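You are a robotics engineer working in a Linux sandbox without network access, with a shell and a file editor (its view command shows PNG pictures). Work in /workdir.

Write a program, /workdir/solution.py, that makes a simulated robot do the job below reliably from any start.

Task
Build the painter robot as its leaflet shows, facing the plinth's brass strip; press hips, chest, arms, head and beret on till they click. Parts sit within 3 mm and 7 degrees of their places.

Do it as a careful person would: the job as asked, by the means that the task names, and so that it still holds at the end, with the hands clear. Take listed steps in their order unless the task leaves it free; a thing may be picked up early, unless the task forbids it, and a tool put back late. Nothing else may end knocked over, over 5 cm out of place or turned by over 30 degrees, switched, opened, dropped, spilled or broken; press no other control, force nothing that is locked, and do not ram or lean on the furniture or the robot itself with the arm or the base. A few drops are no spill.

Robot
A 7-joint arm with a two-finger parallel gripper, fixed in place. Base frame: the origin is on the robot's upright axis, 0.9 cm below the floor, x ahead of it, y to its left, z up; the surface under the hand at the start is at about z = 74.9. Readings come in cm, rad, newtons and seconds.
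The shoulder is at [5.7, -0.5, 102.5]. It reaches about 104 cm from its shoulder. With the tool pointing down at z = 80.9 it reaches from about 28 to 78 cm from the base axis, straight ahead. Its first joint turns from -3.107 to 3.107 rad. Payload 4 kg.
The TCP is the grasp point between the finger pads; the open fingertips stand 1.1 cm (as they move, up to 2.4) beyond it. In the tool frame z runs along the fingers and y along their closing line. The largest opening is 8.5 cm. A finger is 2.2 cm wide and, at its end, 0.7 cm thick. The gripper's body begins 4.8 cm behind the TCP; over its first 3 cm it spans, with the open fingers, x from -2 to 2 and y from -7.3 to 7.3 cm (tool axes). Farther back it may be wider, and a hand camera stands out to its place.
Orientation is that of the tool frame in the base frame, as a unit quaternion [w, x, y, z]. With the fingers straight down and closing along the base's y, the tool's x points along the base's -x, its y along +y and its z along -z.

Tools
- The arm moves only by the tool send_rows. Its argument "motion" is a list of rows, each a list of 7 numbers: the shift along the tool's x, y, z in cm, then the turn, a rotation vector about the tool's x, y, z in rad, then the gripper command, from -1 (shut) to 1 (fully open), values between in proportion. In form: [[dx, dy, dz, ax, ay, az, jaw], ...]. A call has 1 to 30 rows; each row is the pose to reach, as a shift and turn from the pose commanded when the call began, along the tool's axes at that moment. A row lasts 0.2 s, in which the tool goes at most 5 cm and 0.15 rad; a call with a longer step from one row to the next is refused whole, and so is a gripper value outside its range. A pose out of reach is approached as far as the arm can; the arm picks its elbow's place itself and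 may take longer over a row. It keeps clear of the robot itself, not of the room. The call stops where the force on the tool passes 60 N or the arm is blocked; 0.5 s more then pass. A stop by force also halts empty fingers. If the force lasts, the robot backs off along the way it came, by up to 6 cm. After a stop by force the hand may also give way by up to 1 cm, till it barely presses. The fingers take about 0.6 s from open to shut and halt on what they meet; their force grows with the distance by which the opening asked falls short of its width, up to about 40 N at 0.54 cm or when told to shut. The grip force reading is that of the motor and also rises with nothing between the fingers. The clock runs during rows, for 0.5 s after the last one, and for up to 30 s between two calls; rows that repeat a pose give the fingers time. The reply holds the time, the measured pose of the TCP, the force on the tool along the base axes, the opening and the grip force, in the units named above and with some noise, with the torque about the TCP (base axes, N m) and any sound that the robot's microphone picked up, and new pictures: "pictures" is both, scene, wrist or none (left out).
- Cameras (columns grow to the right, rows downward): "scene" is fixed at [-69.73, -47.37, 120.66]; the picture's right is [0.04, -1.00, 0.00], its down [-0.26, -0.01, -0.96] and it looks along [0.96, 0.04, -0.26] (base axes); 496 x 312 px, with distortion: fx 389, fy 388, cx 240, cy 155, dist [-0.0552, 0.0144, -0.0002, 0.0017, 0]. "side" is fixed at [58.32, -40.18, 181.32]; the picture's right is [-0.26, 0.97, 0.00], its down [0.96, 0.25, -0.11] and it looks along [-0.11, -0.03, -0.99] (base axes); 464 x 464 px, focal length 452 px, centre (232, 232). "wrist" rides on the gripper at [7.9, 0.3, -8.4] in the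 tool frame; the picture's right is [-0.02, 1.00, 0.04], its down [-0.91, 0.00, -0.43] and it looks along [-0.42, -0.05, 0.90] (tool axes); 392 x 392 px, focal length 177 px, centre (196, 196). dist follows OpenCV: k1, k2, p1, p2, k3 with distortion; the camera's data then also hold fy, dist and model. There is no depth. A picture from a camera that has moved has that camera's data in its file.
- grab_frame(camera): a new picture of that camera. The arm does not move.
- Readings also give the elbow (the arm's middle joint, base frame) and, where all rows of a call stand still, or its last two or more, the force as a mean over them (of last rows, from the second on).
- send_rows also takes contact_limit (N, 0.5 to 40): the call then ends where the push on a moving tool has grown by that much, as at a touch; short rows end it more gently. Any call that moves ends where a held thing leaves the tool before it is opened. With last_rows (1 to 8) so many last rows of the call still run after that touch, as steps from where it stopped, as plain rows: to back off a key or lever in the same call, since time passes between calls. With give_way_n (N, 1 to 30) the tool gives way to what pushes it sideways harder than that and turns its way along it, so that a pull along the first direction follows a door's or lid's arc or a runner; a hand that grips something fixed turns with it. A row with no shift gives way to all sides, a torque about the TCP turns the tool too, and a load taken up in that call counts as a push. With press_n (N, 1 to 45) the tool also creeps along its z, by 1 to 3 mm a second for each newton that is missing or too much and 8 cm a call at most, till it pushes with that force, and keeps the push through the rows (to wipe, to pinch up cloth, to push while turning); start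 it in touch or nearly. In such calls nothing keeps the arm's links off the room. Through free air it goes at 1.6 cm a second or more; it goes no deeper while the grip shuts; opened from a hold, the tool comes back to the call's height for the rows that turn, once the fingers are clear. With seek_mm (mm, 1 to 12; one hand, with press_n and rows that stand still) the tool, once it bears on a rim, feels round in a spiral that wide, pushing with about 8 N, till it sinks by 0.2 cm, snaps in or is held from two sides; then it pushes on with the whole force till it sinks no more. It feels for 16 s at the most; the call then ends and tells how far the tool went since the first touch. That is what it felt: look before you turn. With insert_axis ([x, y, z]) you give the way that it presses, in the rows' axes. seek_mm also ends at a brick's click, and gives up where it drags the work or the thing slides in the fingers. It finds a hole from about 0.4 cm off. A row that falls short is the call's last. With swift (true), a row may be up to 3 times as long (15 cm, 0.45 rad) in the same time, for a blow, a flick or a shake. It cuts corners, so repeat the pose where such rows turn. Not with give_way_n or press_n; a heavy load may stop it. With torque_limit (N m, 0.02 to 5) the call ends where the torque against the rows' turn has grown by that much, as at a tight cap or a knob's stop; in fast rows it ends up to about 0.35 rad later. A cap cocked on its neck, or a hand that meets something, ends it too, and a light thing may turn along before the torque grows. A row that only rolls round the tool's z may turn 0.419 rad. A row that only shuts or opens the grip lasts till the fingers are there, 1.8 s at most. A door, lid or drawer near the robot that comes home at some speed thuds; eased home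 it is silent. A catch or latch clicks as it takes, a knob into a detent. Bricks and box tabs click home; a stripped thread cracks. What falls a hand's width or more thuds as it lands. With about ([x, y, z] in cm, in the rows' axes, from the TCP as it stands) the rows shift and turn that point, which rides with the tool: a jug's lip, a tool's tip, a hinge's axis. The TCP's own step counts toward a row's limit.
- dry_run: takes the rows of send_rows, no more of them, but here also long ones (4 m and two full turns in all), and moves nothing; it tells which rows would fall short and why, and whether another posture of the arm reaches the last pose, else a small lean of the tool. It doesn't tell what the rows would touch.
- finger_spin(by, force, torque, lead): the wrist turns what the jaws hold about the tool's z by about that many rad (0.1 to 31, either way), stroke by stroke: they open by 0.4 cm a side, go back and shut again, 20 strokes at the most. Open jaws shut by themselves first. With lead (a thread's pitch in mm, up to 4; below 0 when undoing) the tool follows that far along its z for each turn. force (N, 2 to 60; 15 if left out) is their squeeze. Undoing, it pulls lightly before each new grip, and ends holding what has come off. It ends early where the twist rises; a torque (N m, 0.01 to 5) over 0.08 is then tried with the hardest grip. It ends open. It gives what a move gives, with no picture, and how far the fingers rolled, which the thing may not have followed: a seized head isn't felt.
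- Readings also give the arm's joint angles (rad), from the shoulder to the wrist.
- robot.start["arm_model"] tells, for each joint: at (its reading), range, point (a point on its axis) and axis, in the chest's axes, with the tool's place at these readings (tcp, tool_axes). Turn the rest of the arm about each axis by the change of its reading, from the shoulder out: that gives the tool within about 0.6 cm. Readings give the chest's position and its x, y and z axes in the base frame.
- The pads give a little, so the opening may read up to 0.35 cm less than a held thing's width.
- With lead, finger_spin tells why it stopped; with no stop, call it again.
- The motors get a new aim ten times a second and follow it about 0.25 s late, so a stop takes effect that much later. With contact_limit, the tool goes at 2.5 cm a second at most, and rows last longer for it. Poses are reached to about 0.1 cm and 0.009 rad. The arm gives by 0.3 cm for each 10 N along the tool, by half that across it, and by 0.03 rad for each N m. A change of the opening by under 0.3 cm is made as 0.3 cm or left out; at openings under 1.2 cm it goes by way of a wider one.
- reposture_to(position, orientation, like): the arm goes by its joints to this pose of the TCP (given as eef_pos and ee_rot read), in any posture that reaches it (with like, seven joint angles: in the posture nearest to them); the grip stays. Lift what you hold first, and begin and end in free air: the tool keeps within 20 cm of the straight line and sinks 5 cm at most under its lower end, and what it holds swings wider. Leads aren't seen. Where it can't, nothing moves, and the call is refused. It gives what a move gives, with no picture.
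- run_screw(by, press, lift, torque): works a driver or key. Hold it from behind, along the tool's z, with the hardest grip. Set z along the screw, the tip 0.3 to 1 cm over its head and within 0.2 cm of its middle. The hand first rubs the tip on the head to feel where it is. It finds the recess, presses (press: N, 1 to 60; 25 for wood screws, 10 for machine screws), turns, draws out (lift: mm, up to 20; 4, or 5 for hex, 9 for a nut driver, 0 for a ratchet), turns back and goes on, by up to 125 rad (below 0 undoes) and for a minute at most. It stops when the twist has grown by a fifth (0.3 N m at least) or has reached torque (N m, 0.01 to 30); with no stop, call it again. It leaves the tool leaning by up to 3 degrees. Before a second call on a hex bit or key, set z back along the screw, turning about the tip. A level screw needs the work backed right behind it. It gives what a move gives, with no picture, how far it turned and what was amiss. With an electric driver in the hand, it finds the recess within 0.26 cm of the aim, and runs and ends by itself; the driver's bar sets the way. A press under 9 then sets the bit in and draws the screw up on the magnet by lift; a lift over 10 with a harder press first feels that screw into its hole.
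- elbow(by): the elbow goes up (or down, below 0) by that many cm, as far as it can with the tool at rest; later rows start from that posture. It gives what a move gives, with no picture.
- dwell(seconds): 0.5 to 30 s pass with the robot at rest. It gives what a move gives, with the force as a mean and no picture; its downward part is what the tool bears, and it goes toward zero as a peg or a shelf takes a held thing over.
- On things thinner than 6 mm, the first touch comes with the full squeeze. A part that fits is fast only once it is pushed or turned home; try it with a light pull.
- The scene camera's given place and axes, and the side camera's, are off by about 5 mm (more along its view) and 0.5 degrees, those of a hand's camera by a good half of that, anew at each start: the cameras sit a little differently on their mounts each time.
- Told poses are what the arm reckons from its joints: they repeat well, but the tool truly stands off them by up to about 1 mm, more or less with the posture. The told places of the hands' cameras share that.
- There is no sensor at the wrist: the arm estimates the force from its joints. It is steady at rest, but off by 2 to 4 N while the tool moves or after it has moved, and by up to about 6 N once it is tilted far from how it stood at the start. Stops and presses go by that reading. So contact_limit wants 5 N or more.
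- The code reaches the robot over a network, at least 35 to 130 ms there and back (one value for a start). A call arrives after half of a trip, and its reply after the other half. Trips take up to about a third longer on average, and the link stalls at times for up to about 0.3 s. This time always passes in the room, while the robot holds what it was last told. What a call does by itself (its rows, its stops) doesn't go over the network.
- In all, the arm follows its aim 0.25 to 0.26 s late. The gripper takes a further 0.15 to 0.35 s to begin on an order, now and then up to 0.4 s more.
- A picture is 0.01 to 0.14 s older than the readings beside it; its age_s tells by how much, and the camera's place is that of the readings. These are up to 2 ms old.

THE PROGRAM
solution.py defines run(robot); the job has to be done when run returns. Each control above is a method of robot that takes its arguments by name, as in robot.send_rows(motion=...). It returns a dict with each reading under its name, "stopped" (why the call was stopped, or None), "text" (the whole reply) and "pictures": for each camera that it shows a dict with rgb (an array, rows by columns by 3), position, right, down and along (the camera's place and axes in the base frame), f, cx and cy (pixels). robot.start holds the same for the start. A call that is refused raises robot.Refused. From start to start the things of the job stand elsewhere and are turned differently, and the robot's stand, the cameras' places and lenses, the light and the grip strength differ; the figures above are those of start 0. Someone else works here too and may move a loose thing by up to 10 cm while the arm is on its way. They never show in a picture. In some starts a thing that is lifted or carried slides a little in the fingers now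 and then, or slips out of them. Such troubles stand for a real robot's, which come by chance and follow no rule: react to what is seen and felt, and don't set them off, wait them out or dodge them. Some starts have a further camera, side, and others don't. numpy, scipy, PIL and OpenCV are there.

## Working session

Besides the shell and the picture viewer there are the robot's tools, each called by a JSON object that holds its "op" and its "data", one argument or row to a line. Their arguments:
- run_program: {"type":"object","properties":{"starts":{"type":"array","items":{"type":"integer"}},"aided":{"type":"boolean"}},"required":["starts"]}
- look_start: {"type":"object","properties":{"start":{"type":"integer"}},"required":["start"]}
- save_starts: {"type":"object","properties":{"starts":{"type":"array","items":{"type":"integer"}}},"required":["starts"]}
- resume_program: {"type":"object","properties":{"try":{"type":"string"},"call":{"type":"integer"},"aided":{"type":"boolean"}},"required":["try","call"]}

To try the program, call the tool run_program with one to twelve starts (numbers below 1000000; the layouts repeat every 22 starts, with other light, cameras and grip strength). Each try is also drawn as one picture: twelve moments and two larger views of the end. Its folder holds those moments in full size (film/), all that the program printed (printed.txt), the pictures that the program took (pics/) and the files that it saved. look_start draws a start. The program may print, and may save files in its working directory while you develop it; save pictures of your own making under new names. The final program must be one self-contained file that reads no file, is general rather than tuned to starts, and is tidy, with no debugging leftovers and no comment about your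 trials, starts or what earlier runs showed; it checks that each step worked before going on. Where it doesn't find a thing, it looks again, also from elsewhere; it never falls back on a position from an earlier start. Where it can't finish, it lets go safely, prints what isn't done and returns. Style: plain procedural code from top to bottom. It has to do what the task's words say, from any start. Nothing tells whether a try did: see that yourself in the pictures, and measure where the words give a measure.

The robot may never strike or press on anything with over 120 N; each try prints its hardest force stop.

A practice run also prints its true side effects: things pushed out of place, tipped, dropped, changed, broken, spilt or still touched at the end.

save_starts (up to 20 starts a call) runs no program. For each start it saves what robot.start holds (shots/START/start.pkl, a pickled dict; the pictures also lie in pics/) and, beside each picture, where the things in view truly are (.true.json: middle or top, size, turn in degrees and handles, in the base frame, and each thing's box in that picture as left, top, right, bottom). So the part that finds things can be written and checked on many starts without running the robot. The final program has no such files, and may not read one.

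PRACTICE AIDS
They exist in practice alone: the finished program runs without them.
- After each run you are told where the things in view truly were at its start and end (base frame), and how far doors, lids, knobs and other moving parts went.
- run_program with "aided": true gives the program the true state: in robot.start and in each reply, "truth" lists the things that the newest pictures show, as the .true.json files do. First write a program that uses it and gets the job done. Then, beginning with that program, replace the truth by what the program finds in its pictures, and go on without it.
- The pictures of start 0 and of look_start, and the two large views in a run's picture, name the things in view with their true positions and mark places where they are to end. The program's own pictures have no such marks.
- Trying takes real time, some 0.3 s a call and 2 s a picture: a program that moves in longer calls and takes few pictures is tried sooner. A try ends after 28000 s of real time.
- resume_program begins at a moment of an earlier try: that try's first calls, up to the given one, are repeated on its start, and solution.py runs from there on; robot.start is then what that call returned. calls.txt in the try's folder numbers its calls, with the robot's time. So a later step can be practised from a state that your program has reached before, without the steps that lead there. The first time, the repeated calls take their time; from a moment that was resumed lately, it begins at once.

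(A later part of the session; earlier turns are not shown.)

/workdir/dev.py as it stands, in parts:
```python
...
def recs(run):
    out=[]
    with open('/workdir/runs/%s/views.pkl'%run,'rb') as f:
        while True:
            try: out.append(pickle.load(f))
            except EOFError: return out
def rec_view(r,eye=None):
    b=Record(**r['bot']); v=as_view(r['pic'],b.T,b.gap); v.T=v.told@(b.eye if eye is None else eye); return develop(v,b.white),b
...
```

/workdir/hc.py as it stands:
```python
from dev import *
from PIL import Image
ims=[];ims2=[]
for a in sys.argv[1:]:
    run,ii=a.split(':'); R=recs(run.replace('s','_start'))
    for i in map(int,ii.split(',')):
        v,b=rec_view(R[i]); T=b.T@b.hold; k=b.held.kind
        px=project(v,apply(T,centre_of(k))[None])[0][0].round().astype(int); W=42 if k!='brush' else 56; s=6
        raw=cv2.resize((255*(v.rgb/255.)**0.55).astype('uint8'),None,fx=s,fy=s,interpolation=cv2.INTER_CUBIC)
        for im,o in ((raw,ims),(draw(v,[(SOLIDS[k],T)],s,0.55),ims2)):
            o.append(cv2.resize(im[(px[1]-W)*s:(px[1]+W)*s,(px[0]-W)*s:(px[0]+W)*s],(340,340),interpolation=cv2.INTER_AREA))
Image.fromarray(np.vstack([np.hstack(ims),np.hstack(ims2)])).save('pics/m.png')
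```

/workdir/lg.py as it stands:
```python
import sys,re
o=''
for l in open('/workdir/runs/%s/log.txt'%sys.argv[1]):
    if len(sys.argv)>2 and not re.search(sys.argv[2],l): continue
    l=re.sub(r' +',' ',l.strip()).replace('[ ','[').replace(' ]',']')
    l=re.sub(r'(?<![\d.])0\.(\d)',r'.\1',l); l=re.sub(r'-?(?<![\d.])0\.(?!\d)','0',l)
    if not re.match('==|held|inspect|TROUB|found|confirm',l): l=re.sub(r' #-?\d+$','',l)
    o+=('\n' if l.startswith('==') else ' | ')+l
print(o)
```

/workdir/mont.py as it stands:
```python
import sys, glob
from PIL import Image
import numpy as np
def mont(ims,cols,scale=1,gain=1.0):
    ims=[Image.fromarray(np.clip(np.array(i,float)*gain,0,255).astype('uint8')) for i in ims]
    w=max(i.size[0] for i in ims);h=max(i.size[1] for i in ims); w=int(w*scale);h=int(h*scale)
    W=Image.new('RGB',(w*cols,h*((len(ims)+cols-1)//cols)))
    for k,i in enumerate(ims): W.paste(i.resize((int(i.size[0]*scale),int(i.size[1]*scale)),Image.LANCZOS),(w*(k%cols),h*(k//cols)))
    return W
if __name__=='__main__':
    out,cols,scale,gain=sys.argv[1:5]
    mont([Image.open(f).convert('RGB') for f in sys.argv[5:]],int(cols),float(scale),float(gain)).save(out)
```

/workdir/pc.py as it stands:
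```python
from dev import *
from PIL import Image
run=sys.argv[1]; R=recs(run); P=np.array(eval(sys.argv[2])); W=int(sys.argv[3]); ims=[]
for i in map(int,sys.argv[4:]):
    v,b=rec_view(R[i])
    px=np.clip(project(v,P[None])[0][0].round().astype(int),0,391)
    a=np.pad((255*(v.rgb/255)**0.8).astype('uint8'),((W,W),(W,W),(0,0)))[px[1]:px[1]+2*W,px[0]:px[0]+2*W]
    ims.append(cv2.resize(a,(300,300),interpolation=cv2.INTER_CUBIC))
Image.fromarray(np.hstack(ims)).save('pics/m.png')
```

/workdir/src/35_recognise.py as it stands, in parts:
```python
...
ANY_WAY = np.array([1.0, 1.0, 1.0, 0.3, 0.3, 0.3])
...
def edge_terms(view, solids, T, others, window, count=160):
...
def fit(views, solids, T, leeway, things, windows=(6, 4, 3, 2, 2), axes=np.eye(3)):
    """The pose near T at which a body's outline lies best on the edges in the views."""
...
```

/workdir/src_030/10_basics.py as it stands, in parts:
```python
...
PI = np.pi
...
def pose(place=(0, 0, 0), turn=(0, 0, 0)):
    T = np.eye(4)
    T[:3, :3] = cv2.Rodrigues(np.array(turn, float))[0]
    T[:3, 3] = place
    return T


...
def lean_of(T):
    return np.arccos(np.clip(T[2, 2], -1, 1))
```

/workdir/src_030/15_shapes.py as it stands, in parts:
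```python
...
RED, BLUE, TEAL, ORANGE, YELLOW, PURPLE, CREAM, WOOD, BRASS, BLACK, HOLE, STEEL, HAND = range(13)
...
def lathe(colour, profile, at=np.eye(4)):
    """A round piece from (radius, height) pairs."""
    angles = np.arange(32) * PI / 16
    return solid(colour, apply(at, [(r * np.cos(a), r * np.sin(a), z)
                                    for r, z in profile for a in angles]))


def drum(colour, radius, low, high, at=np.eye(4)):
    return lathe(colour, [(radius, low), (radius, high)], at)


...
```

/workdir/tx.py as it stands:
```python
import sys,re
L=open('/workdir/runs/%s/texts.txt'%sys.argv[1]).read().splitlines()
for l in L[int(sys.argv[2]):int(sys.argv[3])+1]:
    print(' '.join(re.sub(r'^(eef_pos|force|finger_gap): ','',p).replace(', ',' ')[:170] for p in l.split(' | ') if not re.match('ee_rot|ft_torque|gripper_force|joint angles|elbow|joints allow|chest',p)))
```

View /workdir/pics/m.png

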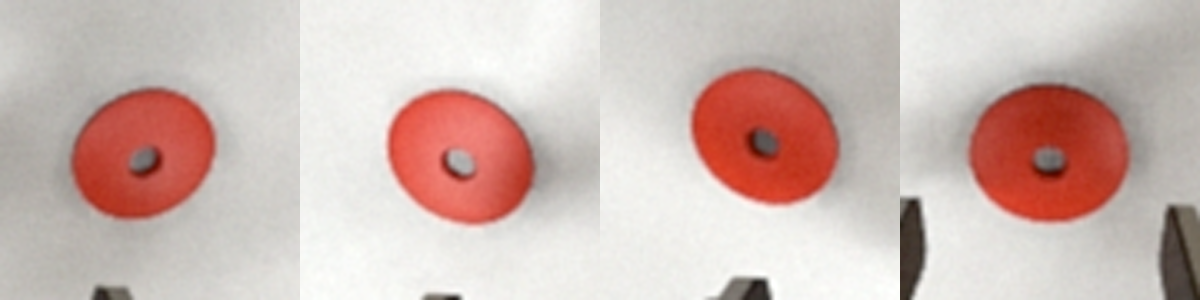

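```bash
cd /workdir && cat > t9.py <<'EOF'
from dev import *
R=recs('030_start113')
for idx,c in (((165,166,167),(62.6,-11.2)),((184,185,186),(49.3,28.8))):
    V=[rec_view(R[i]) for i in idx]; b=V[0][1]; V=[v for v,_ in V]
    th=[t for t in R[idx[-1]+1]['bot']['things'] if t.kind=='beret'][0]
    for r0,r1,rh in ((2.4,2.5,0.5),(2.4,2.4,0.5),(2.45,2.45,0.55)):
        sol=[lathe(RED,[(r0,0),(r1,0.9)]),drum(STEEL,rh,-0.005,0)]
        T=pose((*th.T[:2,3],b.table+1),Y*PI)
        T=fit(V,sol,T,ANY_WAY,[],(8,6,4,3,2,2))
        ms=[np.average(e[2],weights=e[3]).round(2) for e in (edge_terms(v,sol[:1],T,[v.hand],3) for v in V)]
        print(r0,r1,(T[:3,3]-Z*b.table).round(2),round(PI-lean_of(T),3),ms)
EOF
python t9.py; grep -h -A2 "plan True 4.9" runs/0[23]*/log.txt | grep -c gripped; for k in beret head collar ring; do echo $k; cat runs/02[0356]*/log.txt runs/030*/log.txt | awk -v k=$k '/^==/{on=index($0,k)} on&&/plan/{w=$3} on&&/gripped/{printf "%s:%.1f\n",w,$2}' | sort | uniq -c | tr -s ' \n' ' '; echo; done; python pc.py 030_start113 49.3,28.8,74 45 184 185 186 187
```

```text
2.4 2.5 [ 62.57 -10.98   0.43] 0.045 [np.float64(-0.32), np.float64(-0.16), np.float64(-0.24)]
2.4 2.4 [ 62.56 -11.02   0.42] 0.022 [np.float64(-0.13), np.float64(-0.05), np.float64(-0.06)]
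2.45 2.45 [ 62.57 -10.99   0.37] 0.045 [np.float64(-0.34), np.float64(-0.2), np.float64(-0.23)]
2.4 2.5 [49.28 28.92  0.29] 0.183 [np.float64(-0.58), np.float64(-0.32), np.float64(-0.12)]
2.4 2.4 [49.2  28.97  0.2 ] 0.076 [np.float64(-0.33), np.float64(-0.14), np.float64(-0.12)]
2.45 2.45 [49.24 28.95  0.21] 0.153 [np.float64(-0.65), np.float64(-0.35), np.float64(-0.2)]
165
beret
 12 4.9:4.9 48 4.9:5.0 1 4.9:5.3 
head
 37 4.0:4.0 1 4.8:4.8 2 5.4:5.3 10 5.4:5.4 
collar
 7 3.5:3.4 27 3.5:3.5 15 3.5:3.6 
ring
 1 1.6:1.6 8 3.35:3.2 19 3.35:3.3 23 3.35:3.4 
```

View /workdir/pics/m.png

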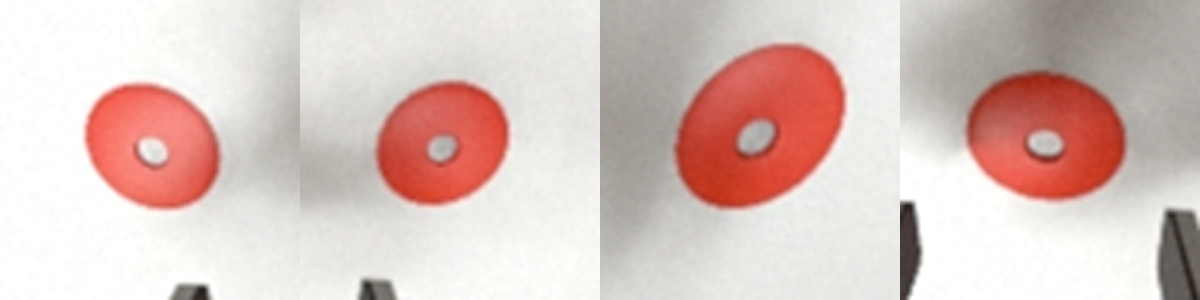

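```bash
cd /workdir && python - <<'EOF'
from dev import *
R=recs('030_start113'); print([(i,R[i]['call']) for i in (161,164,167,168,169,170,172,175,179,180,183,186,187)])
EOF
cat > solution.py <<'EOF'
def run(robot):
    r=robot.send_rows(motion=[[0,0,0,0,0,0,1]],pictures='wrist')
    print([t for t in r['truth'] if 'beret' in t['name']])
EOF
python tx.py 030_start113 566 574 | cut -c1-150;python tx.py 030_start113 618 628 | cut -c1-150
```

```text
[(161, 556), (164, 562), (167, 568), (168, 571), (169, 575), (170, 578), (172, 595), (175, 601), (179, 615), (180, 624), (183, 634), (186, 640), (187, 643)]
566 time: 1057.9 [56.86 -7.05 81.92] [-0.8 -1.4 0.1] 8.48
567 time: 1058.7 [56.88 -7.08 81.92] [-0.6 -1.6 0.3] mean force: [-0.64 -1.41 0.17] 8.48
568 time: 1060.1 [56.88 -7.08 81.91] [-0.6 -1.5 0.1] mean force: [-0.63 -1.44 0.14] 6.08
569 time: 1064.7 [62.63 -10.91 78.85] [-1.0 0.2 0.5] 6.08
570 time: 1065.5 [62.58 -10.94 78.86] [-1.1 0.3 1.0] mean force: [-1.06 0.35 0.75] 6.08
571 time: 1066.2 [62.55 -10.95 78.11] [-1.3 -1.2 2.2] 6.08
572 time: 1068.4 [62.59 -10.99 75.4] [-1.1 0.3 5.9] 6.12
573 time: 1070.2 [62.54 -10.99 75.18] [0.4 -0.4 1.8] mean force: [-0.35 0.03 4.07] 5.28
574 time: 1071.1 [62.54 -10.99 75.19] [0.5 -0.2 1.8] mean force: [0.39 -0.36 1.76] 5.28
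618 time: 1135.7 [60.29 12.54 99.58] [-1.6 -2.0 10.1] 5.0
619 time: 1136.8 [60.22 12.55 100.1] [-1.6 0.1 -1.2] 5.0
620 time: 1138.4 [60.29 12.59 109.92] [-0.9 -0.7 -0.7] 5.0
621 time: 1142.3 [50.85 10.42 109.46] [0.2 -2.0 0.4] 5.0
622 time: 1145.9 [48.93 29.0 78.5] [-1.1 -0.7 0.5] 5.0
623 time: 1146.7 [48.93 28.99 78.47] [-1.0 -0.6 0.3] mean force: [-0.92 -0.61 0.38] 5.0
624 time: 1147.5 [48.96 29.0 76.73] [0.1 -1.0 1.2] 5.0
625 time: 1149.7 [48.96 28.97 75.72] [-0.9 -2.0 1.4] 5.0
626 time: 1150.9 [48.95 29.01 75.65] [-0.7 -1.5 1.1] mean force: [-0.75 -1.58 1.04] 6.16
627 time: 1152.4 [48.92 28.97 80.62] [-0.4 -0.8 -2.8] 6.16
628 time: 1156.7 [67.84 -4.68 106.51] [-0.5 -0.3 -1.0] 6.16
```

{"op": "resume_program", "data": {
  "try": "030_start113",
  "call": 566,
  "aided": true
}}

```text
start 113: the program ran to its end; ended at 1059 s after 1 calls; force stops 0; side effects: none; picture: runs/031_start113/film.png
truly, at the start (base frame, cm): maquette plinth middle [60.5, 12.2, 78.6], turned -21.0 degrees; robot boot middle [64.7, 0.2, 74.6], turned -129.0 degrees; robot leg middle [46.7, 20.1, 75.7], turned -46.0 degrees; robot boot middle [75.1, 5.4, 74.6], turned 79.0 degrees; robot leg middle [52.4, -5.0, 75.7], turned 17.0 degrees; ribbed waist ring middle [26.4, 31.1, 74.2], turned 69.0 degrees; robot collar middle [62.2, -6.2, 73.9], turned -137.0 degrees; tiny paint pot middle [47.2, 40.2, 74.6], turned 60.0 degrees; tiny paintbrush middle [39.3, 21.2, 77.6], turned -111.0 degrees; robot hip block middle [55.5, 42.4, 75.2], turned -11.0 degrees; robot chest middle [66.6, 22.9, 75.5], turned 129.0 degrees; robot arm with a fist middle [47.9, 1.3, 74.4], turned -13.0 degrees; robot arm with a flat hand middle [70.2, -9.6, 74.4], turned 109.0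 degrees; robot head middle [76.2, 15.7, 75.8], turned 110.0 degrees; robot beret middle [84.4, -2.0, 74.5], turned 44.0 degrees; brush stand middle [39.3, 21.2, 74.4], turned 131.0 degrees
truly, at the end (base frame, cm): maquette plinth middle [60.5, 12.2, 78.6], turned -21.0 degrees; robot boot middle [62.1, 10.9, 76.8], turned -18.0 degrees; robot leg middle [58.8, 13.2, 80.3], turned -99.0 degrees; robot boot middle [58.5, 12.2, 76.8], turned -20.0 degrees; robot leg middle [62.4, 11.8, 80.3], turned 1.0 degrees; ribbed waist ring middle [60.6, 12.4, 85.8], turned -56.0 degrees; robot collar middle [60.5, 12.5, 92.3], turned -167.0 degrees; tiny paint pot middle [47.2, 40.2, 74.6], turned 60.0 degrees; tiny paintbrush middle [39.3, 21.2, 77.6], turned -111.0 degrees; robot hip block middle [60.6, 12.5, 85.2], turned -21.0 degrees; robot chest middle [60.6, 12.5, 90.3], turned -22.0 degrees; robot arm with a fist middle [55.6, 11.5, 90.8], turned -21.0 degrees; robot arm with a flat hand middle [63.5, 8.1, 90.8], turned -22.0 degrees; robot head middle [60.6, 12.5, 95.4], turned -22.0 degrees; robot beret middle [62.5, -11.0, 72.8], turned -48.0 degrees; brush stand middle [39.3, 21.2, 74.4], turned 131.0 degrees
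[{'name': 'robot beret', 'centre': [62.5, -11.0, 72.8], 'size': [5.0, 5.0, 2.2], 'yaw': -48.0, 'tilt': 180, 'foot_top_z': [71.7, 73.9]}]
```

```bash
cd /workdir && cat > solution.py <<'EOF'
def run(robot):
    for k in range(3):
        r=robot.send_rows(motion=[[0,0,0,0,0,0,1]],pictures='wrist')
        print([t for t in r['truth'] if 'beret' in t['name']])
        robot.dwell(seconds=10)
EOF
python hc.py 030s113:158,169,170,177; python lg.py 030_start113 | grep "== beret 1032" | cut -c1-2500
```

```text
== beret 1032.7 #161 | look far [69. 8. 73.] | round [69. 8. 74.] [] [] | round [63. -11. 74.] [] [] | found beret q.72 .91 .03 -.62 #167 | plan True 4.9 2.8 tilts .03 .0 | confirm [-.01 -.01 0] .91 .65 #168 | gripped 5.28 [.04 0 .03] bias [0 0 0] [0 0 0] | figure [-.03 .02] .005 | Q .59 3.1 | carrier [.05 -.02 0] head q.63 | held [.01 0 .01] [0 .003 0] .0 beret q.72 #170 | touch False .93 [0 .03] [-.4 -.1 1.6] | down False -.43 [-1.4 0 2.2] | press 49 [.14 .33 -1.18] [1.5 2.5 16.5] False | figure [.01 0] -.008 | Q .52 7.9 | inspect [.44 .1 .82] [.104 .221 .059] .87 beret q.31 #172
```

{"op": "resume_program", "data": {
  "try": "030_start113",
  "call": 638,
  "aided": true
}}

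```text
start 113: the program ran to its end; ended at 1209 s after 6 calls; force stops 0; side effects: none; picture: runs/032_start113/film.png
truly, at the start (base frame, cm): maquette plinth middle [60.5, 12.2, 78.6], turned -21.0 degrees; robot boot middle [64.7, 0.2, 74.6], turned -129.0 degrees; robot leg middle [46.7, 20.1, 75.7], turned -46.0 degrees; robot boot middle [75.1, 5.4, 74.6], turned 79.0 degrees; robot leg middle [52.4, -5.0, 75.7], turned 17.0 degrees; ribbed waist ring middle [26.4, 31.1, 74.2], turned 69.0 degrees; robot collar middle [62.2, -6.2, 73.9], turned -137.0 degrees; tiny paint pot middle [47.2, 40.2, 74.6], turned 60.0 degrees; tiny paintbrush middle [39.3, 21.2, 77.6], turned -111.0 degrees; robot hip block middle [55.5, 42.4, 75.2], turned -11.0 degrees; robot chest middle [66.6, 22.9, 75.5], turned 129.0 degrees; robot arm with a fist middle [47.9, 1.3, 74.4], turned -13.0 degrees; robot arm with a flat hand middle [70.2, -9.6, 74.4], turned 109.0 degrees; robot head middle [76.2, 15.7, 75.8], turned 110.0 degrees; robot beret middle [84.4, -2.0, 74.5], turned 44.0 degrees; brush stand middle [39.3, 21.2, 74.4], turned 131.0 degrees
truly, at the end (base frame, cm): maquette plinth middle [60.5, 12.2, 78.6], turned -21.0 degrees; robot boot middle [62.1, 10.9, 76.8], turned -18.0 degrees; robot leg middle [58.8, 13.2, 80.3], turned -99.0 degrees; robot boot middle [58.5, 12.2, 76.8], turned -20.0 degrees; robot leg middle [62.4, 11.8, 80.3], turned 1.0 degrees; ribbed waist ring middle [60.6, 12.4, 85.8], turned -56.0 degrees; robot collar middle [60.5, 12.5, 92.3], turned -167.0 degrees; tiny paint pot middle [47.2, 40.2, 74.6], turned 60.0 degrees; tiny paintbrush middle [39.3, 21.2, 77.6], turned -111.0 degrees; robot hip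 block middle [60.6, 12.5, 85.2], turned -21.0 degrees; robot chest middle [60.6, 12.5, 90.3], turned -22.0 degrees; robot arm with a fist middle [55.6, 11.5, 90.8], turned -21.0 degrees; robot arm with a flat hand middle [63.5, 8.1, 90.8], turned -22.0 degrees; robot head middle [60.6, 12.5, 95.2], turned -22.0 degrees; robot beret middle [49.3, 29.2, 72.6], turned -121.0 degrees; brush stand middle [39.3, 21.2, 74.4], turned 131.0 degrees
[{'name': 'robot beret', 'centre': [49.1, 29.0, 72.6], 'size': [5.0, 5.0, 2.2], 'yaw': -121.0, 'tilt': 180, 'foot_top_z': [71.5, 73.7]}]
[{'name': 'robot beret', 'centre': [49.2, 29.1, 72.6], 'size': [5.0, 5.0, 2.2], 'yaw': -121.0, 'tilt': 180, 'foot_top_z': [71.5, 73.7]}]
[{'name': 'robot beret', 'centre': [49.2, 29.1, 72.6], 'size': [5.0, 5.0, 2.2], 'yaw': -121.0, 'tilt': 180, 'foot_top_z': [71.5, 73.7]}]
```

View /workdir/pics/m.png

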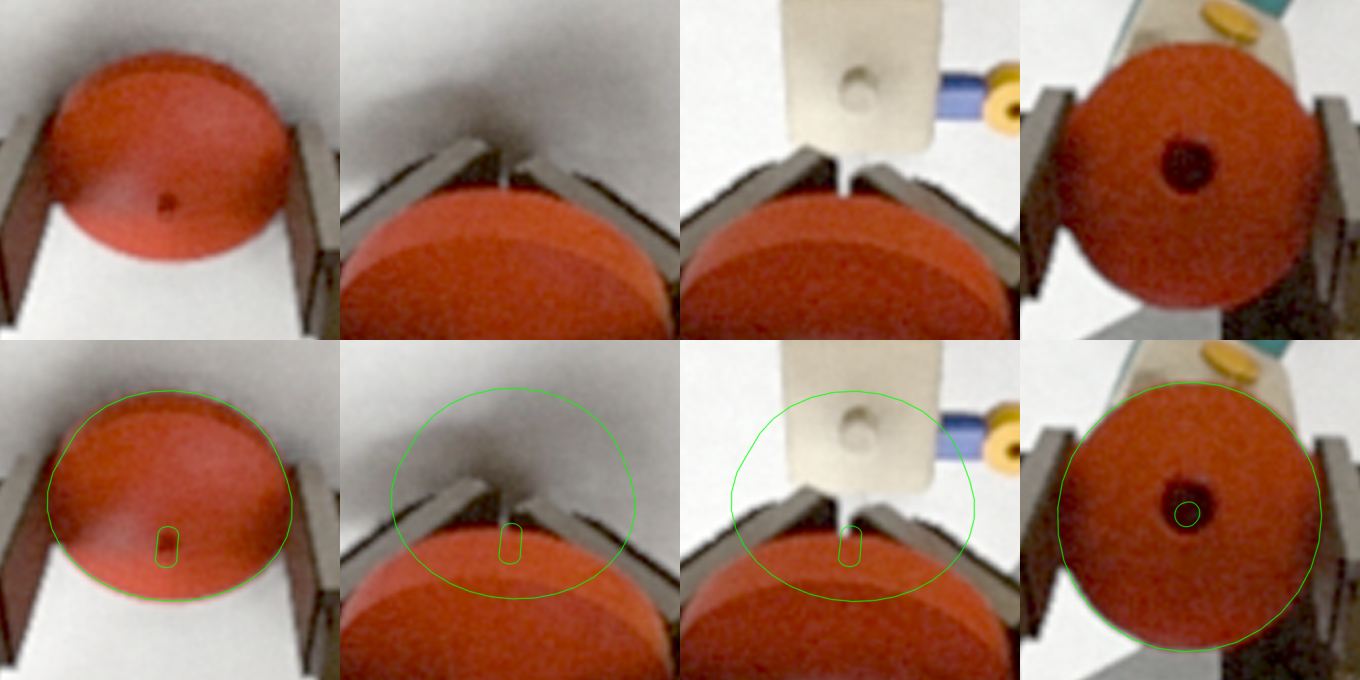

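```bash
cd /workdir && cat > solution.py <<'EOF'
def run(robot):
    def show(r):
        t=[t for t in r['truth'] if 'beret' in t['name']]
        print(r['eef_pos'][2],r['finger_gap'],r['gripper_force'],r['force'],[(x['centre'],x['tilt']) for x in t],r['stopped'])
    for g in (6.1,5.6,5.3,5.0,4.7,4.4):
        show(robot.send_rows(motion=[[0,0,0,0,0,0,g/4.25-1]],pictures='wrist'))
    for z in (0.5,1,2):
        show(robot.send_rows(motion=[[0,0,-z,0,0,0,g/4.25-1]],pictures='wrist'))
    show(robot.send_rows(motion=[[0,0,0.15*k,0,0,0,g/4.25-1] for k in range(1,26)],pictures='wrist',contact_limit=6))
    for g in (6.1,6.1,6.1):
        show(robot.send_rows(motion=[[0,0,0,0,0,0,g/4.25-1]],pictures='wrist'))
EOF
```

```text
(no output)
```

{"op": "resume_program", "data": {
  "try": "030_start113",
  "call": 572,
  "aided": true
}}

```text
start 113: the program ran to its end; ended at 1085 s after 13 calls; force stops 0; side effects: none; picture: runs/033_start113/film.png
truly, at the start (base frame, cm): maquette plinth middle [60.5, 12.2, 78.6], turned -21.0 degrees; robot boot middle [64.7, 0.2, 74.6], turned -129.0 degrees; robot leg middle [46.7, 20.1, 75.7], turned -46.0 degrees; robot boot middle [75.1, 5.4, 74.6], turned 79.0 degrees; robot leg middle [52.4, -5.0, 75.7], turned 17.0 degrees; ribbed waist ring middle [26.4, 31.1, 74.2], turned 69.0 degrees; robot collar middle [62.2, -6.2, 73.9], turned -137.0 degrees; tiny paint pot middle [47.2, 40.2, 74.6], turned 60.0 degrees; tiny paintbrush middle [39.3, 21.2, 77.6], turned -111.0 degrees; robot hip block middle [55.5, 42.4, 75.2], turned -11.0 degrees; robot chest middle [66.6, 22.9, 75.5], turned 129.0 degrees; robot arm with a fist middle [47.9, 1.3, 74.4], turned -13.0 degrees; robot arm with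 a flat hand middle [70.2, -9.6, 74.4], turned 109.0 degrees; robot head middle [76.2, 15.7, 75.8], turned 110.0 degrees; robot beret middle [84.4, -2.0, 74.5], turned 44.0 degrees; brush stand middle [39.3, 21.2, 74.4], turned 131.0 degrees
truly, at the end (base frame, cm): maquette plinth middle [60.5, 12.2, 78.6], turned -21.0 degrees; tiny paint pot middle [47.2, 40.2, 74.6], turned 60.0 degrees; tiny paintbrush middle [39.3, 21.2, 77.6], turned -111.0 degrees; robot hip block middle [60.6, 12.5, 85.2], turned -21.0 degrees; robot chest middle [60.6, 12.5, 90.3], turned -22.0 degrees; robot arm with a fist middle [55.6, 11.5, 90.8], turned -21.0 degrees; robot arm with a flat hand middle [63.5, 8.1, 90.8], turned -22.0 degrees; robot head middle [60.6, 12.5, 95.4], turned -22.0 degrees; robot beret middle [63.9, -10.6, 74.5], turned -62.0 degrees; mini lamp middle [96.8, -20.7, 75.6], turned -2.0 degrees; brush stand middle [39.3, 21.2, 74.4], turned 131.0 degrees
75.37 6.12 0.9 [-1.2, 0.4, 6.2] [([62.5, -10.9, 72.8], 180)] None
75.45 5.68 2.1 [-2.5, 1.1, 6.9] [([62.5, -10.9, 72.8], 180)] None
75.51 5.16 1.1 [-0.9, 1.1, 6.0] [([63.9, -10.6, 74.5], 158)] None
75.51 5.16 1.0 [-0.8, 1.4, 6.1] [([63.9, -10.6, 74.5], 158)] None
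75.62 4.88 17.8 [-0.6, 0.3, 8.3] [([64.0, -10.7, 74.5], 158)] None
75.64 4.88 20.4 [-0.9, 1.5, 8.5] [([64.0, -10.7, 74.5], 158)] None
75.68 4.88 20.0 [-0.1, 1.0, 1.3] [([63.9, -10.7, 74.5], 157)] None
76.72 4.88 19.9 [-1.5, 0.5, -0.9] [([63.8, -10.6, 75.6], 157)] None
78.7 4.88 20.2 [-0.5, -1.1, -0.3] [([63.9, -10.6, 77.5], 157)] None
75.69 4.88 20.3 [-0.4, 0.8, 2.9] [([63.8, -10.7, 74.5], 157)] stopped in row 22: the force on the tool changed by as much as was asked; the commanded pose now lies on the row's line, as far along as the tool got
75.69 6.16 0.0 [-0.1, 0.8, 2.3] [([63.9, -10.6, 74.5], 158)] None
75.69 6.16 0.1 [-0.1, 0.6, 2.4] [([63.9, -10.6, 74.5], 158)] None
75.69 6.16 0.0 [-0.2, 0.5, 2.4] [([63.9, -10.6, 74.5], 158)] None
```

```bash
cd /workdir && cat > solution.py <<'EOF'
def run(robot):
    def show(tag,r):
        t=[t for t in r['truth'] if 'beret' in t['name']]
        print(tag,r['time'],r['eef_pos'][2],r['force'],[(x['centre'],x['tilt']) for x in t],r['stopped'],[l for l in r['text'].splitlines() if 'heard' in l])
    j=6.1/4.25-1
    show('up',robot.send_rows(motion=[[0,0,-0.25,0,0,0,j]],pictures='wrist'))
    for k in range(4):
        show('side',robot.send_rows(motion=[[0,0.25,0,0,0,0,j]],pictures='wrist'))
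    show('back',robot.send_rows(motion=[[0,-0.4,0,0,0,0,j]],pictures='wrist'))
    for z in (0,3,3,5):
        show('up',robot.send_rows(motion=[[0,0,-z/2,0,0,0,j],[0,0,-z,0,0,0,j]],pictures='wrist'))
        robot.dwell(seconds=8)
        show('wait',robot.send_rows(motion=[[0,0,0,0,0,0,j]],pictures='wrist'))
EOF
```

```text
(no output)
```

{"op": "resume_program", "data": {
  "try": "030_start113",
  "call": 572,
  "aided": true
}}

```text
start 113: the program ran to its end; ended at 1114 s after 18 calls; force stops 0; side effects: none; picture: runs/034_start113/film.png
truly, at the start (base frame, cm): maquette plinth middle [60.5, 12.2, 78.6], turned -21.0 degrees; robot boot middle [64.7, 0.2, 74.6], turned -129.0 degrees; robot leg middle [46.7, 20.1, 75.7], turned -46.0 degrees; robot boot middle [75.1, 5.4, 74.6], turned 79.0 degrees; robot leg middle [52.4, -5.0, 75.7], turned 17.0 degrees; ribbed waist ring middle [26.4, 31.1, 74.2], turned 69.0 degrees; robot collar middle [62.2, -6.2, 73.9], turned -137.0 degrees; tiny paint pot middle [47.2, 40.2, 74.6], turned 60.0 degrees; tiny paintbrush middle [39.3, 21.2, 77.6], turned -111.0 degrees; robot hip block middle [55.5, 42.4, 75.2], turned -11.0 degrees; robot chest middle [66.6, 22.9, 75.5], turned 129.0 degrees; robot arm with a fist middle [47.9, 1.3, 74.4], turned -13.0 degrees; robot arm with a flat hand middle [70.2, -9.6, 74.4], turned 109.0 degrees; robot head middle [76.2, 15.7, 75.8], turned 110.0 degrees; robot beret middle [84.4, -2.0, 74.5], turned 44.0 degrees; brush stand middle [39.3, 21.2, 74.4], turned 131.0 degrees
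truly, at the end (base frame, cm): maquette plinth middle [60.5, 12.2, 78.6], turned -21.0 degrees; robot boot middle [62.1, 10.9, 76.8], turned -18.0 degrees; robot boot middle [58.5, 12.2, 76.8], turned -20.0 degrees; robot leg middle [62.4, 11.8, 80.3], turned 1.0 degrees; ribbed waist ring middle [60.6, 12.4, 85.8], turned -56.0 degrees; tiny paint pot middle [47.2, 40.2, 74.6], turned 60.0 degrees; tiny paintbrush middle [39.3, 21.2, 77.6], turned -111.0 degrees; robot hip block middle [60.6, 12.5, 85.2], turned -21.0 degrees; robot chest middle [60.6, 12.5, 90.3], turned -22.0 degrees; robot arm with a fist middle [55.6, 11.5, 90.8], turned -21.0 degrees; robot arm with a flat hand middle [63.5, 8.1, 90.8], turned -22.0 degrees; robot head middle [60.6, 12.5, 95.4], turned -22.0 degrees; robot beret middle [74.6, -10.2, 74.5], turned 170.0 degrees; mini lamp middle [96.8, -20.7, 75.6], turned -2.0 degrees; brush stand middle [39.3, 21.2, 74.4], turned 131.0 degrees
up 1069.1 75.38 [0.0, 0.5, 3.3] [([62.5, -10.9, 72.8], 180)] None []
side 1069.9 75.41 [-0.3, 0.7, 2.0] [([62.5, -10.9, 72.8], 180)] None []
side 1070.7 75.41 [-1.1, 1.7, 1.2] [([62.5, -10.9, 72.8], 180)] None []
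side 1071.4 75.4 [-1.4, 1.7, 0.7] [([74.0, -9.5, 75.3], 14)] None []
side 1072.2 75.41 [-1.4, 1.7, -0.4] [([74.6, -10.2, 74.5], 0)] None []
back 1073.0 75.43 [-0.9, -1.3, 1.2] [([74.6, -10.2, 74.5], 0)] None []
up 1073.9 75.43 [-0.7, -1.3, 1.5] [([74.6, -10.2, 74.5], 0)] None []
wait 1083.2 75.43 [-0.7, -1.3, 1.4] [([74.6, -10.2, 74.5], 0)] None []
up 1084.2 78.44 [0.3, 0.5, 0.4] [([74.6, -10.2, 74.5], 0)] None []
wait 1093.5 78.44 [0.4, 1.1, 0.3] [([74.6, -10.2, 74.5], 0)] None []
up 1094.4 81.46 [-0.2, -1.2, -0.4] [([74.6, -10.2, 74.5], 0)] None []
wait 1103.7 81.46 [0.1, -1.5, -0.6] [([74.6, -10.2, 74.5], 0)] None []
up 1104.7 86.38 [0.3, 0.5, 0.4] [([74.6, -10.2, 74.5], 0)] None []
wait 1114.0 86.37 [0.1, 0.6, 1.0] [([74.6, -10.2, 74.5], 0)] None []
```

```bash
cd /workdir && wc -l src/*.py && cat src/10_basics.py src/15_shapes.py src/17_parts.py
```

```text
   79 src/10_basics.py
   40 src/15_shapes.py
  153 src/17_parts.py
   22 src/20_hand.py
   47 src/25_colour.py
  119 src/30_vision.py
  238 src/35_recognise.py
  106 src/38_map.py
  305 src/40_arm.py
  215 src/45_plan.py
  145 src/50_look.py
  193 src/55_find.py
  247 src/60_handle.py
  173 src/70_main.py
 2082 total
"""Builds the painter robot on its plinth, step by step as the leaflet shows.

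Lengths are in cm, angles in rad and forces in N. A pose is a 4 x 4 matrix. In a part's own
frame the origin is the mouth of its socket, z is up and the figure's front is along -y.
"""
import contextlib
import functools
import itertools
from types import SimpleNamespace as Record

import cv2
import numpy as np
from scipy import ndimage
from scipy.spatial import ConvexHull
from scipy.spatial.transform import Rotation

# ---------------------------------------------------------------- poses

X, Y, Z = np.eye(3)
PI = np.pi
norm = np.linalg.norm
inv = np.linalg.inv


def unit(v):
    return np.asarray(v, float) / (norm(v, axis=-1, keepdims=True) + 1e-12)


def wrap(angle, period=2 * PI):
    return (angle + period / 2) % period - period / 2


def pose(place=(0, 0, 0), turn=(0, 0, 0)):
    T = np.eye(4)
    T[:3, :3] = cv2.Rodrigues(np.array(turn, float))[0]
    T[:3, 3] = place
    return T


def spin(axis, angle):
    return pose(turn=axis * angle)


def moved(T, place):
    T = T.copy()
    T[:3, 3] = place
    return T


def raised(T, height):
    return pose(Z * height) @ T


def apply(T, points):
    return np.asarray(points) @ T[:3, :3].T + T[:3, 3]


def turn_of(T):
    return Rotation.from_matrix(T[:3, :3]).as_rotvec()


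def nudged(T, step, about):
    """T shifted by step[:3] and turned by step[3:] about a point, all in the outer frame."""
    return pose(about + step[:3], step[3:]) @ pose(-about) @ T


def between(A, B, share):
    turn = turn_of(inv(A) @ B)
    return moved(A @ pose(turn=turn * share), A[:3, 3] + (B[:3, 3] - A[:3, 3]) * share)


def apart(A, B):
    """The difference of two poses, in which a tenth of a radian counts as a centimetre."""
    return norm(A[:3, 3] - B[:3, 3]) + 7 * norm(A[:3, :3] - B[:3, :3])


def lean_of(T):
    return np.arccos(np.clip(T[2, 2], -1, 1))


# ---------------------------------------------------------------- shapes

RED, BLUE, TEAL, ORANGE, YELLOW, PURPLE, CREAM, WOOD, BRASS, BLACK, HOLE, STEEL, HAND = range(13)


def solid(colour, points):
    """A convex piece of one colour."""
    points = np.array(points, float)
    planes = np.unique(np.round(ConvexHull(points).equations, 5), axis=0)
    low, high = points.min(0), points.max(0)
    middle = (low + high) / 2
    return Record(colour=colour, points=points, planes=planes, middle=middle,
                  half=(high - low) / 2, radius=norm(points - middle, axis=1).max())


def box(colour, xs, ys, zs, bevel=0.0):
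    spans = np.array([xs, ys, zs], float)
    signs = np.array(list(itertools.product((-1, 1), repeat=3)))
    corners = spans.mean(1) + signs * (np.ptp(spans, axis=1) / 2 - bevel)
    if not bevel:
        return solid(colour, corners)
    ways = unit(list(itertools.product((0, 1), repeat=3))[1:])
    return solid(colour, (corners[:, None] + bevel * signs[:, None] * ways).reshape(-1, 3))


def lathe(colour, profile, at=np.eye(4)):
    """A round piece from (radius, height) pairs."""
    angles = np.arange(32) * PI / 16
    return solid(colour, apply(at, [(r * np.cos(a), r * np.sin(a), z)
                                    for r, z in profile for a in angles]))


def drum(colour, radius, low, high, at=np.eye(4)):
    return lathe(colour, [(radius, low), (radius, high)], at)


def span(half, middle=0.0):
    return middle - half, middle + half


# ---------------------------------------------------------------- the kit


def arm_solids(hand):
    return [box(BLUE, span(1.1), span(1.2), (0, 2.0), 0.3),
            box(BLUE, span(0.8), (-4.4, -0.6), (0, 1.6), 0.3),
            box(HOLE, span(0.44), span(0.44), (-0.005, 0))] + hand


def bore(radius, height):
    return [drum(HOLE, radius, -0.005, 0), drum(HOLE, radius, height, height + 0.005)]


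IN_FIST, ON_PALM = pose((0, -5.4, 0)), pose((0, -5.8, 0))
SOLIDS = {
    'plinth': [box(BLACK, span(6), (-5.0, 4.5), (0.25, 2.25), 0.3),
               box(BRASS, span(4), (-4.75, -3.75), (2.25, 2.35))]
    + [box(BRASS, span(0.4, x), span(0.4), (2.1, 10.43), 0.08) for x in (-1.9, 1.9)],
    'boot': [box(RED, span(1.5), (-1.4, 1.5), (0, 2.4), 0.3),
             box(RED, span(1.5), (-3.4, -0.9), (0, 1.45), 0.4),
             box(CREAM, span(1.5), (-3.4, -1.3), (0, 0.2)),
             box(HOLE, span(0.42), span(0.42), (-0.005, 0)),
             box(HOLE, span(0.42), span(0.42), (2.4, 2.405))],
    'leg': [lathe(BLUE, [(1.17, 0), (1.23, 0.1), (1.23, 1.7)]),
            lathe(BLUE, [(1.05, 1.7), (1.3, 2.3), (1.05, 2.9)]),
            lathe(BLUE, [(1.23, 2.9), (1.23, 4.5), (1.17, 4.6)])] + bore(0.62, 4.6),
    'hips': [box(TEAL, span(3.5), span(1.8), (0, 2.4), 0.3),
             box(TEAL, span(0.5), span(0.5), (2.0, 5.2), 0.08),
             box(ORANGE, span(0.9), (-1.82, -1.8), (0.65, 1.75))]
    + [box(HOLE, span(0.43, x), span(0.43), (-0.005, 0)) for x in (-1.9, 1.9)],
    'ring': [lathe(BLACK, [(1.6, 0), (1.7, 0.2), (1.7, 1.4), (1.6, 1.6)])],
    'chest': [box(TEAL, span(2.9), span(2.1), (0, 5.2), 0.38),
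              box(TEAL, span(0.5), span(0.5), (5.0, 7.4), 0.08),
              box(TEAL, span(5.4), span(1.1), (2.0, 3.2), 0.2),
              box(CREAM, span(1.6), (-2.12, -2.1), (1.45, 3.95)),
              box(HOLE, span(0.53), span(0.53), (-0.005, 0))]
    + [box(TEAL, span(0.4, x), span(0.4), (3.0, 4.28), 0.08) for x in (-4.3, 4.3)],
    'fist': arm_solids([drum(ORANGE, 1.2, 0, 1.75, IN_FIST),
                        drum(HOLE, 0.42, 1.75, 1.755, IN_FIST)]),
    'palm': arm_solids([drum(CREAM, 1.4, 0, 0.77, ON_PALM), drum(CREAM, 0.35, 0.5, 1.4, ON_PALM)]),
    'collar': [lathe(ORANGE, [(1.76, 0), (1.8, 0.82), (1.0, 1.0)])] + bore(0.74, 1.0),
    'head': [box(CREAM, span(2.4), span(2.0), (0, 4.05), 0.38),
             drum(ORANGE, 0.8, -2.7, 2.7, pose((0, 0, 2.16), Y * PI / 2)),
             drum(CREAM, 0.45, 3.5, 4.8), box(BLACK, span(2.0), (-2.02, -2.0), (0.8, 3.45)),
             box(HOLE, span(0.53), span(0.53), (-0.005, 0))],
    'beret': [lathe(RED, [(2.4, 0), (2.5, 0.9), (1.5, 1.5), (0.3, 1.7)]), drum(RED, 0.2, 1.5, 2.2)],
    'pot': [drum(PURPLE, 1.1, 0, 2.4), drum(YELLOW, 0.9, 2.4, 2.405), drum(HOLE, 0.42, -0.005, 0)],
    'brush': [drum(ORANGE, 0.38, 0, 1.55), drum(ORANGE, 0.65, 1.55, 4.35),
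              drum(STEEL, 0.65, 4.35, 5.45),
              lathe(YELLOW, [(0.6, 5.45), (0.7, 6.05), (0.05, 7.6)])],
    'stand': [drum(WOOD, 2.0, 0, 2.0), drum(HOLE, 0.42, 2.0, 2.005)]}


# Where the jaws can hold a part: point, closing axis, width, and the cost of using that grip
# on the table and on the figure.
NEVER = np.inf
ARM_GRIPS = [((0, -3.45, 0.8), X, 1.6, 0, 0), ((0, -2.6, 0.8), X, 1.6, 0, NEVER),
             ((0, 0, 1.0), X, 2.2, 0.3, NEVER), ((0, -2.7, 0.8), Z, 1.6, 0, NEVER)]
GRIPS = {
    'plinth': [((0, 0, 8.0), unit(X + roll * Z), 4.6 + abs(roll) * 2, abs(roll) * 30, NEVER)
               for roll in (0, -0.06, 0.06)],
    'boot': [((0, -0.95, 0.75), Y, 4.9, 0, 0), ((0, -0.2, 1.15), X, 3.0, 0, NEVER),
             ((0, 0, 1.2), Z, 2.4, 0, NEVER)],
    'leg': [((0, 0, 3.3), X, 2.45, 0, 0), ((0, 0, 2.3), Z, 4.6, 0.3, NEVER)],
    'hips': [((0, 0, 1.2), Y, 3.6, 0, 0), ((0, 0, 1.2), X, 7.0, 0.1, 0.1),
             ((0, 0, 3.9), X, 1.0, 0.3, 1), ((0, 0, 2.6), Z, 5.2, 0.3, NEVER)],
    'ring': [((0, 0, 0.8), X, 3.35, 0, 0), ((0, 0, 0.8), Z, 1.6, 0, NEVER)],
    'chest': [((0, 0, 3.7), Y, 4.2, 0, 0), ((0, 0, 6.5), X, 1.0, 0.2, 1),
              ((0, 0, 0.75), X, 5.8, 0.3, NEVER), ((1.8, 0, 2.6), Z, 5.2, 0.1, NEVER),
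              ((-1.8, 0, 2.6), Z, 5.2, 0.1, NEVER)],
    'fist': ARM_GRIPS + [((0, -2.7, 0.8), Y, 7.75, 0.8, NEVER)],
    'palm': ARM_GRIPS,
    'collar': [((0, 0, 0.48), X, 3.5, 0, 0), ((0, 0, 0.5), Z, 1.0, 0, NEVER)],
    'head': [((0, 0, 2.3), Y, 4.0, 0, 0), ((0, 0, 2.2), X, 5.4, 0.2, 0.3),
             ((0, 0, 2.4), Z, 4.8, 0.3, NEVER)],
    'beret': [((0, 0, 0.48), X, 4.9, 0, 0), ((0, 0, 1.1), Z, 2.2, 1, NEVER)],
    'pot': [((0, 0, 1.3), X, 2.2, 0, 0), ((0, 0, 1.1), X, 2.2, 0.1, NEVER),
            ((0, 0, 1.2), Z, 2.4, 0, NEVER)],
    'brush': [((0, 0, 4.0), X, 1.3, 0, 0)]}
ROUND = ('leg', 'ring', 'collar', 'beret', 'pot', 'brush', 'stand')
FRONT_MARKED = ('hips', 'chest', 'head')
EITHER_WAY_UP = {'leg': 4.6, 'ring': 1.6, 'collar': 1.0}


def leaflet_step(name, kind, seat, depth, onto, clicks=False, slides=0.0):
    """A part's seat on the plinth, how deep it goes on, and the step whose part carries it."""
    return Record(name=name, kind=kind, seat=pose(seat), depth=depth, onto=onto, clicks=clicks,
                  slides=slides)


STEPS = [leaflet_step('right boot', 'boot', (-1.9, 0, 2.25), 8.18, 'plinth', slides=1.5),
         leaflet_step('left boot', 'boot', (1.9, 0, 2.25), 8.18, 'plinth', slides=1.5),
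         leaflet_step('right leg', 'leg', (-1.9, 0, 4.65), 5.78, 'plinth'),
         leaflet_step('left leg', 'leg', (1.9, 0, 4.65), 5.78, 'plinth'),
         leaflet_step('hips', 'hips', (0, 0, 9.25), 1.18, 'plinth', True),
         leaflet_step('waist ring', 'ring', (0, 0, 11.65), 2.8, 'hips'),
         leaflet_step('chest', 'chest', (0, 0, 13.33), 1.12, 'hips', True),
         leaflet_step('arm with the fist', 'fist', (-4.3, 0, 16.53), 1.08, 'chest', True),
         leaflet_step('arm with the flat hand', 'palm', (4.3, 0, 16.53), 1.08, 'chest', True),
         leaflet_step('collar', 'collar', (0, 0, 18.53), 2.2, 'chest'),
         leaflet_step('head', 'head', (0, 0, 19.58), 1.2, 'chest', True),
         leaflet_step('beret', 'beret', (0, 0, 23.6), 0.75, 'head', True),
         leaflet_step('brush', 'brush', (-4.3, -5.4, 16.73), 1.55, 'arm with the fist'),
         leaflet_step('paint pot', 'pot', (4.3, -5.8, 17.3), 0.63, 'arm with the flat hand')]


@functools.lru_cache(maxsize=None)
def skin(kind):
    """Points spread over a part's surface."""
    clouds = []
    for piece in SOLIDS[kind]:
        if piece.half.min() > 0.02:
            axes = [np.linspace(-h, h, int(h / 0.3) + 2) for h in piece.half]
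            grid = np.stack(np.meshgrid(*axes), -1).reshape(-1, 3)
            grid = grid[np.isclose(abs(grid), piece.half).any(1)] + piece.middle
            for _ in range(3):
                beyond = grid @ piece.planes[:, :3].T + piece.planes[:, 3]
                grid -= piece.planes[beyond.argmax(1), :3] * np.maximum(beyond.max(1), 0)[:, None]
            clouds.append(grid)
    return np.concatenate(clouds)


@functools.lru_cache(maxsize=None)
def centre_of(kind):
    return np.average([piece.middle for piece in SOLIDS[kind]], axis=0,
                      weights=[piece.half.prod() for piece in SOLIDS[kind]])


def place_of(thing):
    return apply(thing.T, centre_of(thing.kind))


@functools.lru_cache(maxsize=None)
def rests(kind):
    """The ways a part can lie with its centre over the origin, upright first."""
    points = np.concatenate([piece.points for piece in SOLIDS[kind] if piece.half.min() > 0.02])
    points = points - centre_of(kind)
    hull = ConvexHull(points)
    faces = np.unique(np.round(hull.equations, 4), axis=0)
    found = [Record(T=pose(-centre_of(kind) * (1, 1, 0)), firm=kind != 'brush')]
    for face in faces[np.argsort(-faces[:, 3])] if kind not in ('plinth', 'stand') else []:
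        up = -unit(face[:3])
        around = unit(np.cross(up, unit(hull.points[hull.vertices]) + 1e-3))
        rise = [(-(unit(up + lean * around) @ points.T).min(1)).min() + face[3]
                for lean in (0.08, 0.4)]
        if kind in ROUND:
            up = np.array([0, norm(up[:2]), abs(up[2]) if kind in EITHER_WAY_UP else up[2]])
        if rise[0] > -1e-3 and all(up @ rest.T[2, :3] < 0.94 for rest in found):
            T = spin(unit(np.cross(up, Z) + 1e-6 * X), np.arccos(np.clip(up[2], -1, 1)))
            found.append(Record(T=pose(-Z * face[3]) @ T @ pose(-centre_of(kind)),
                                firm=rise[1] > -0.01))
    return found
```

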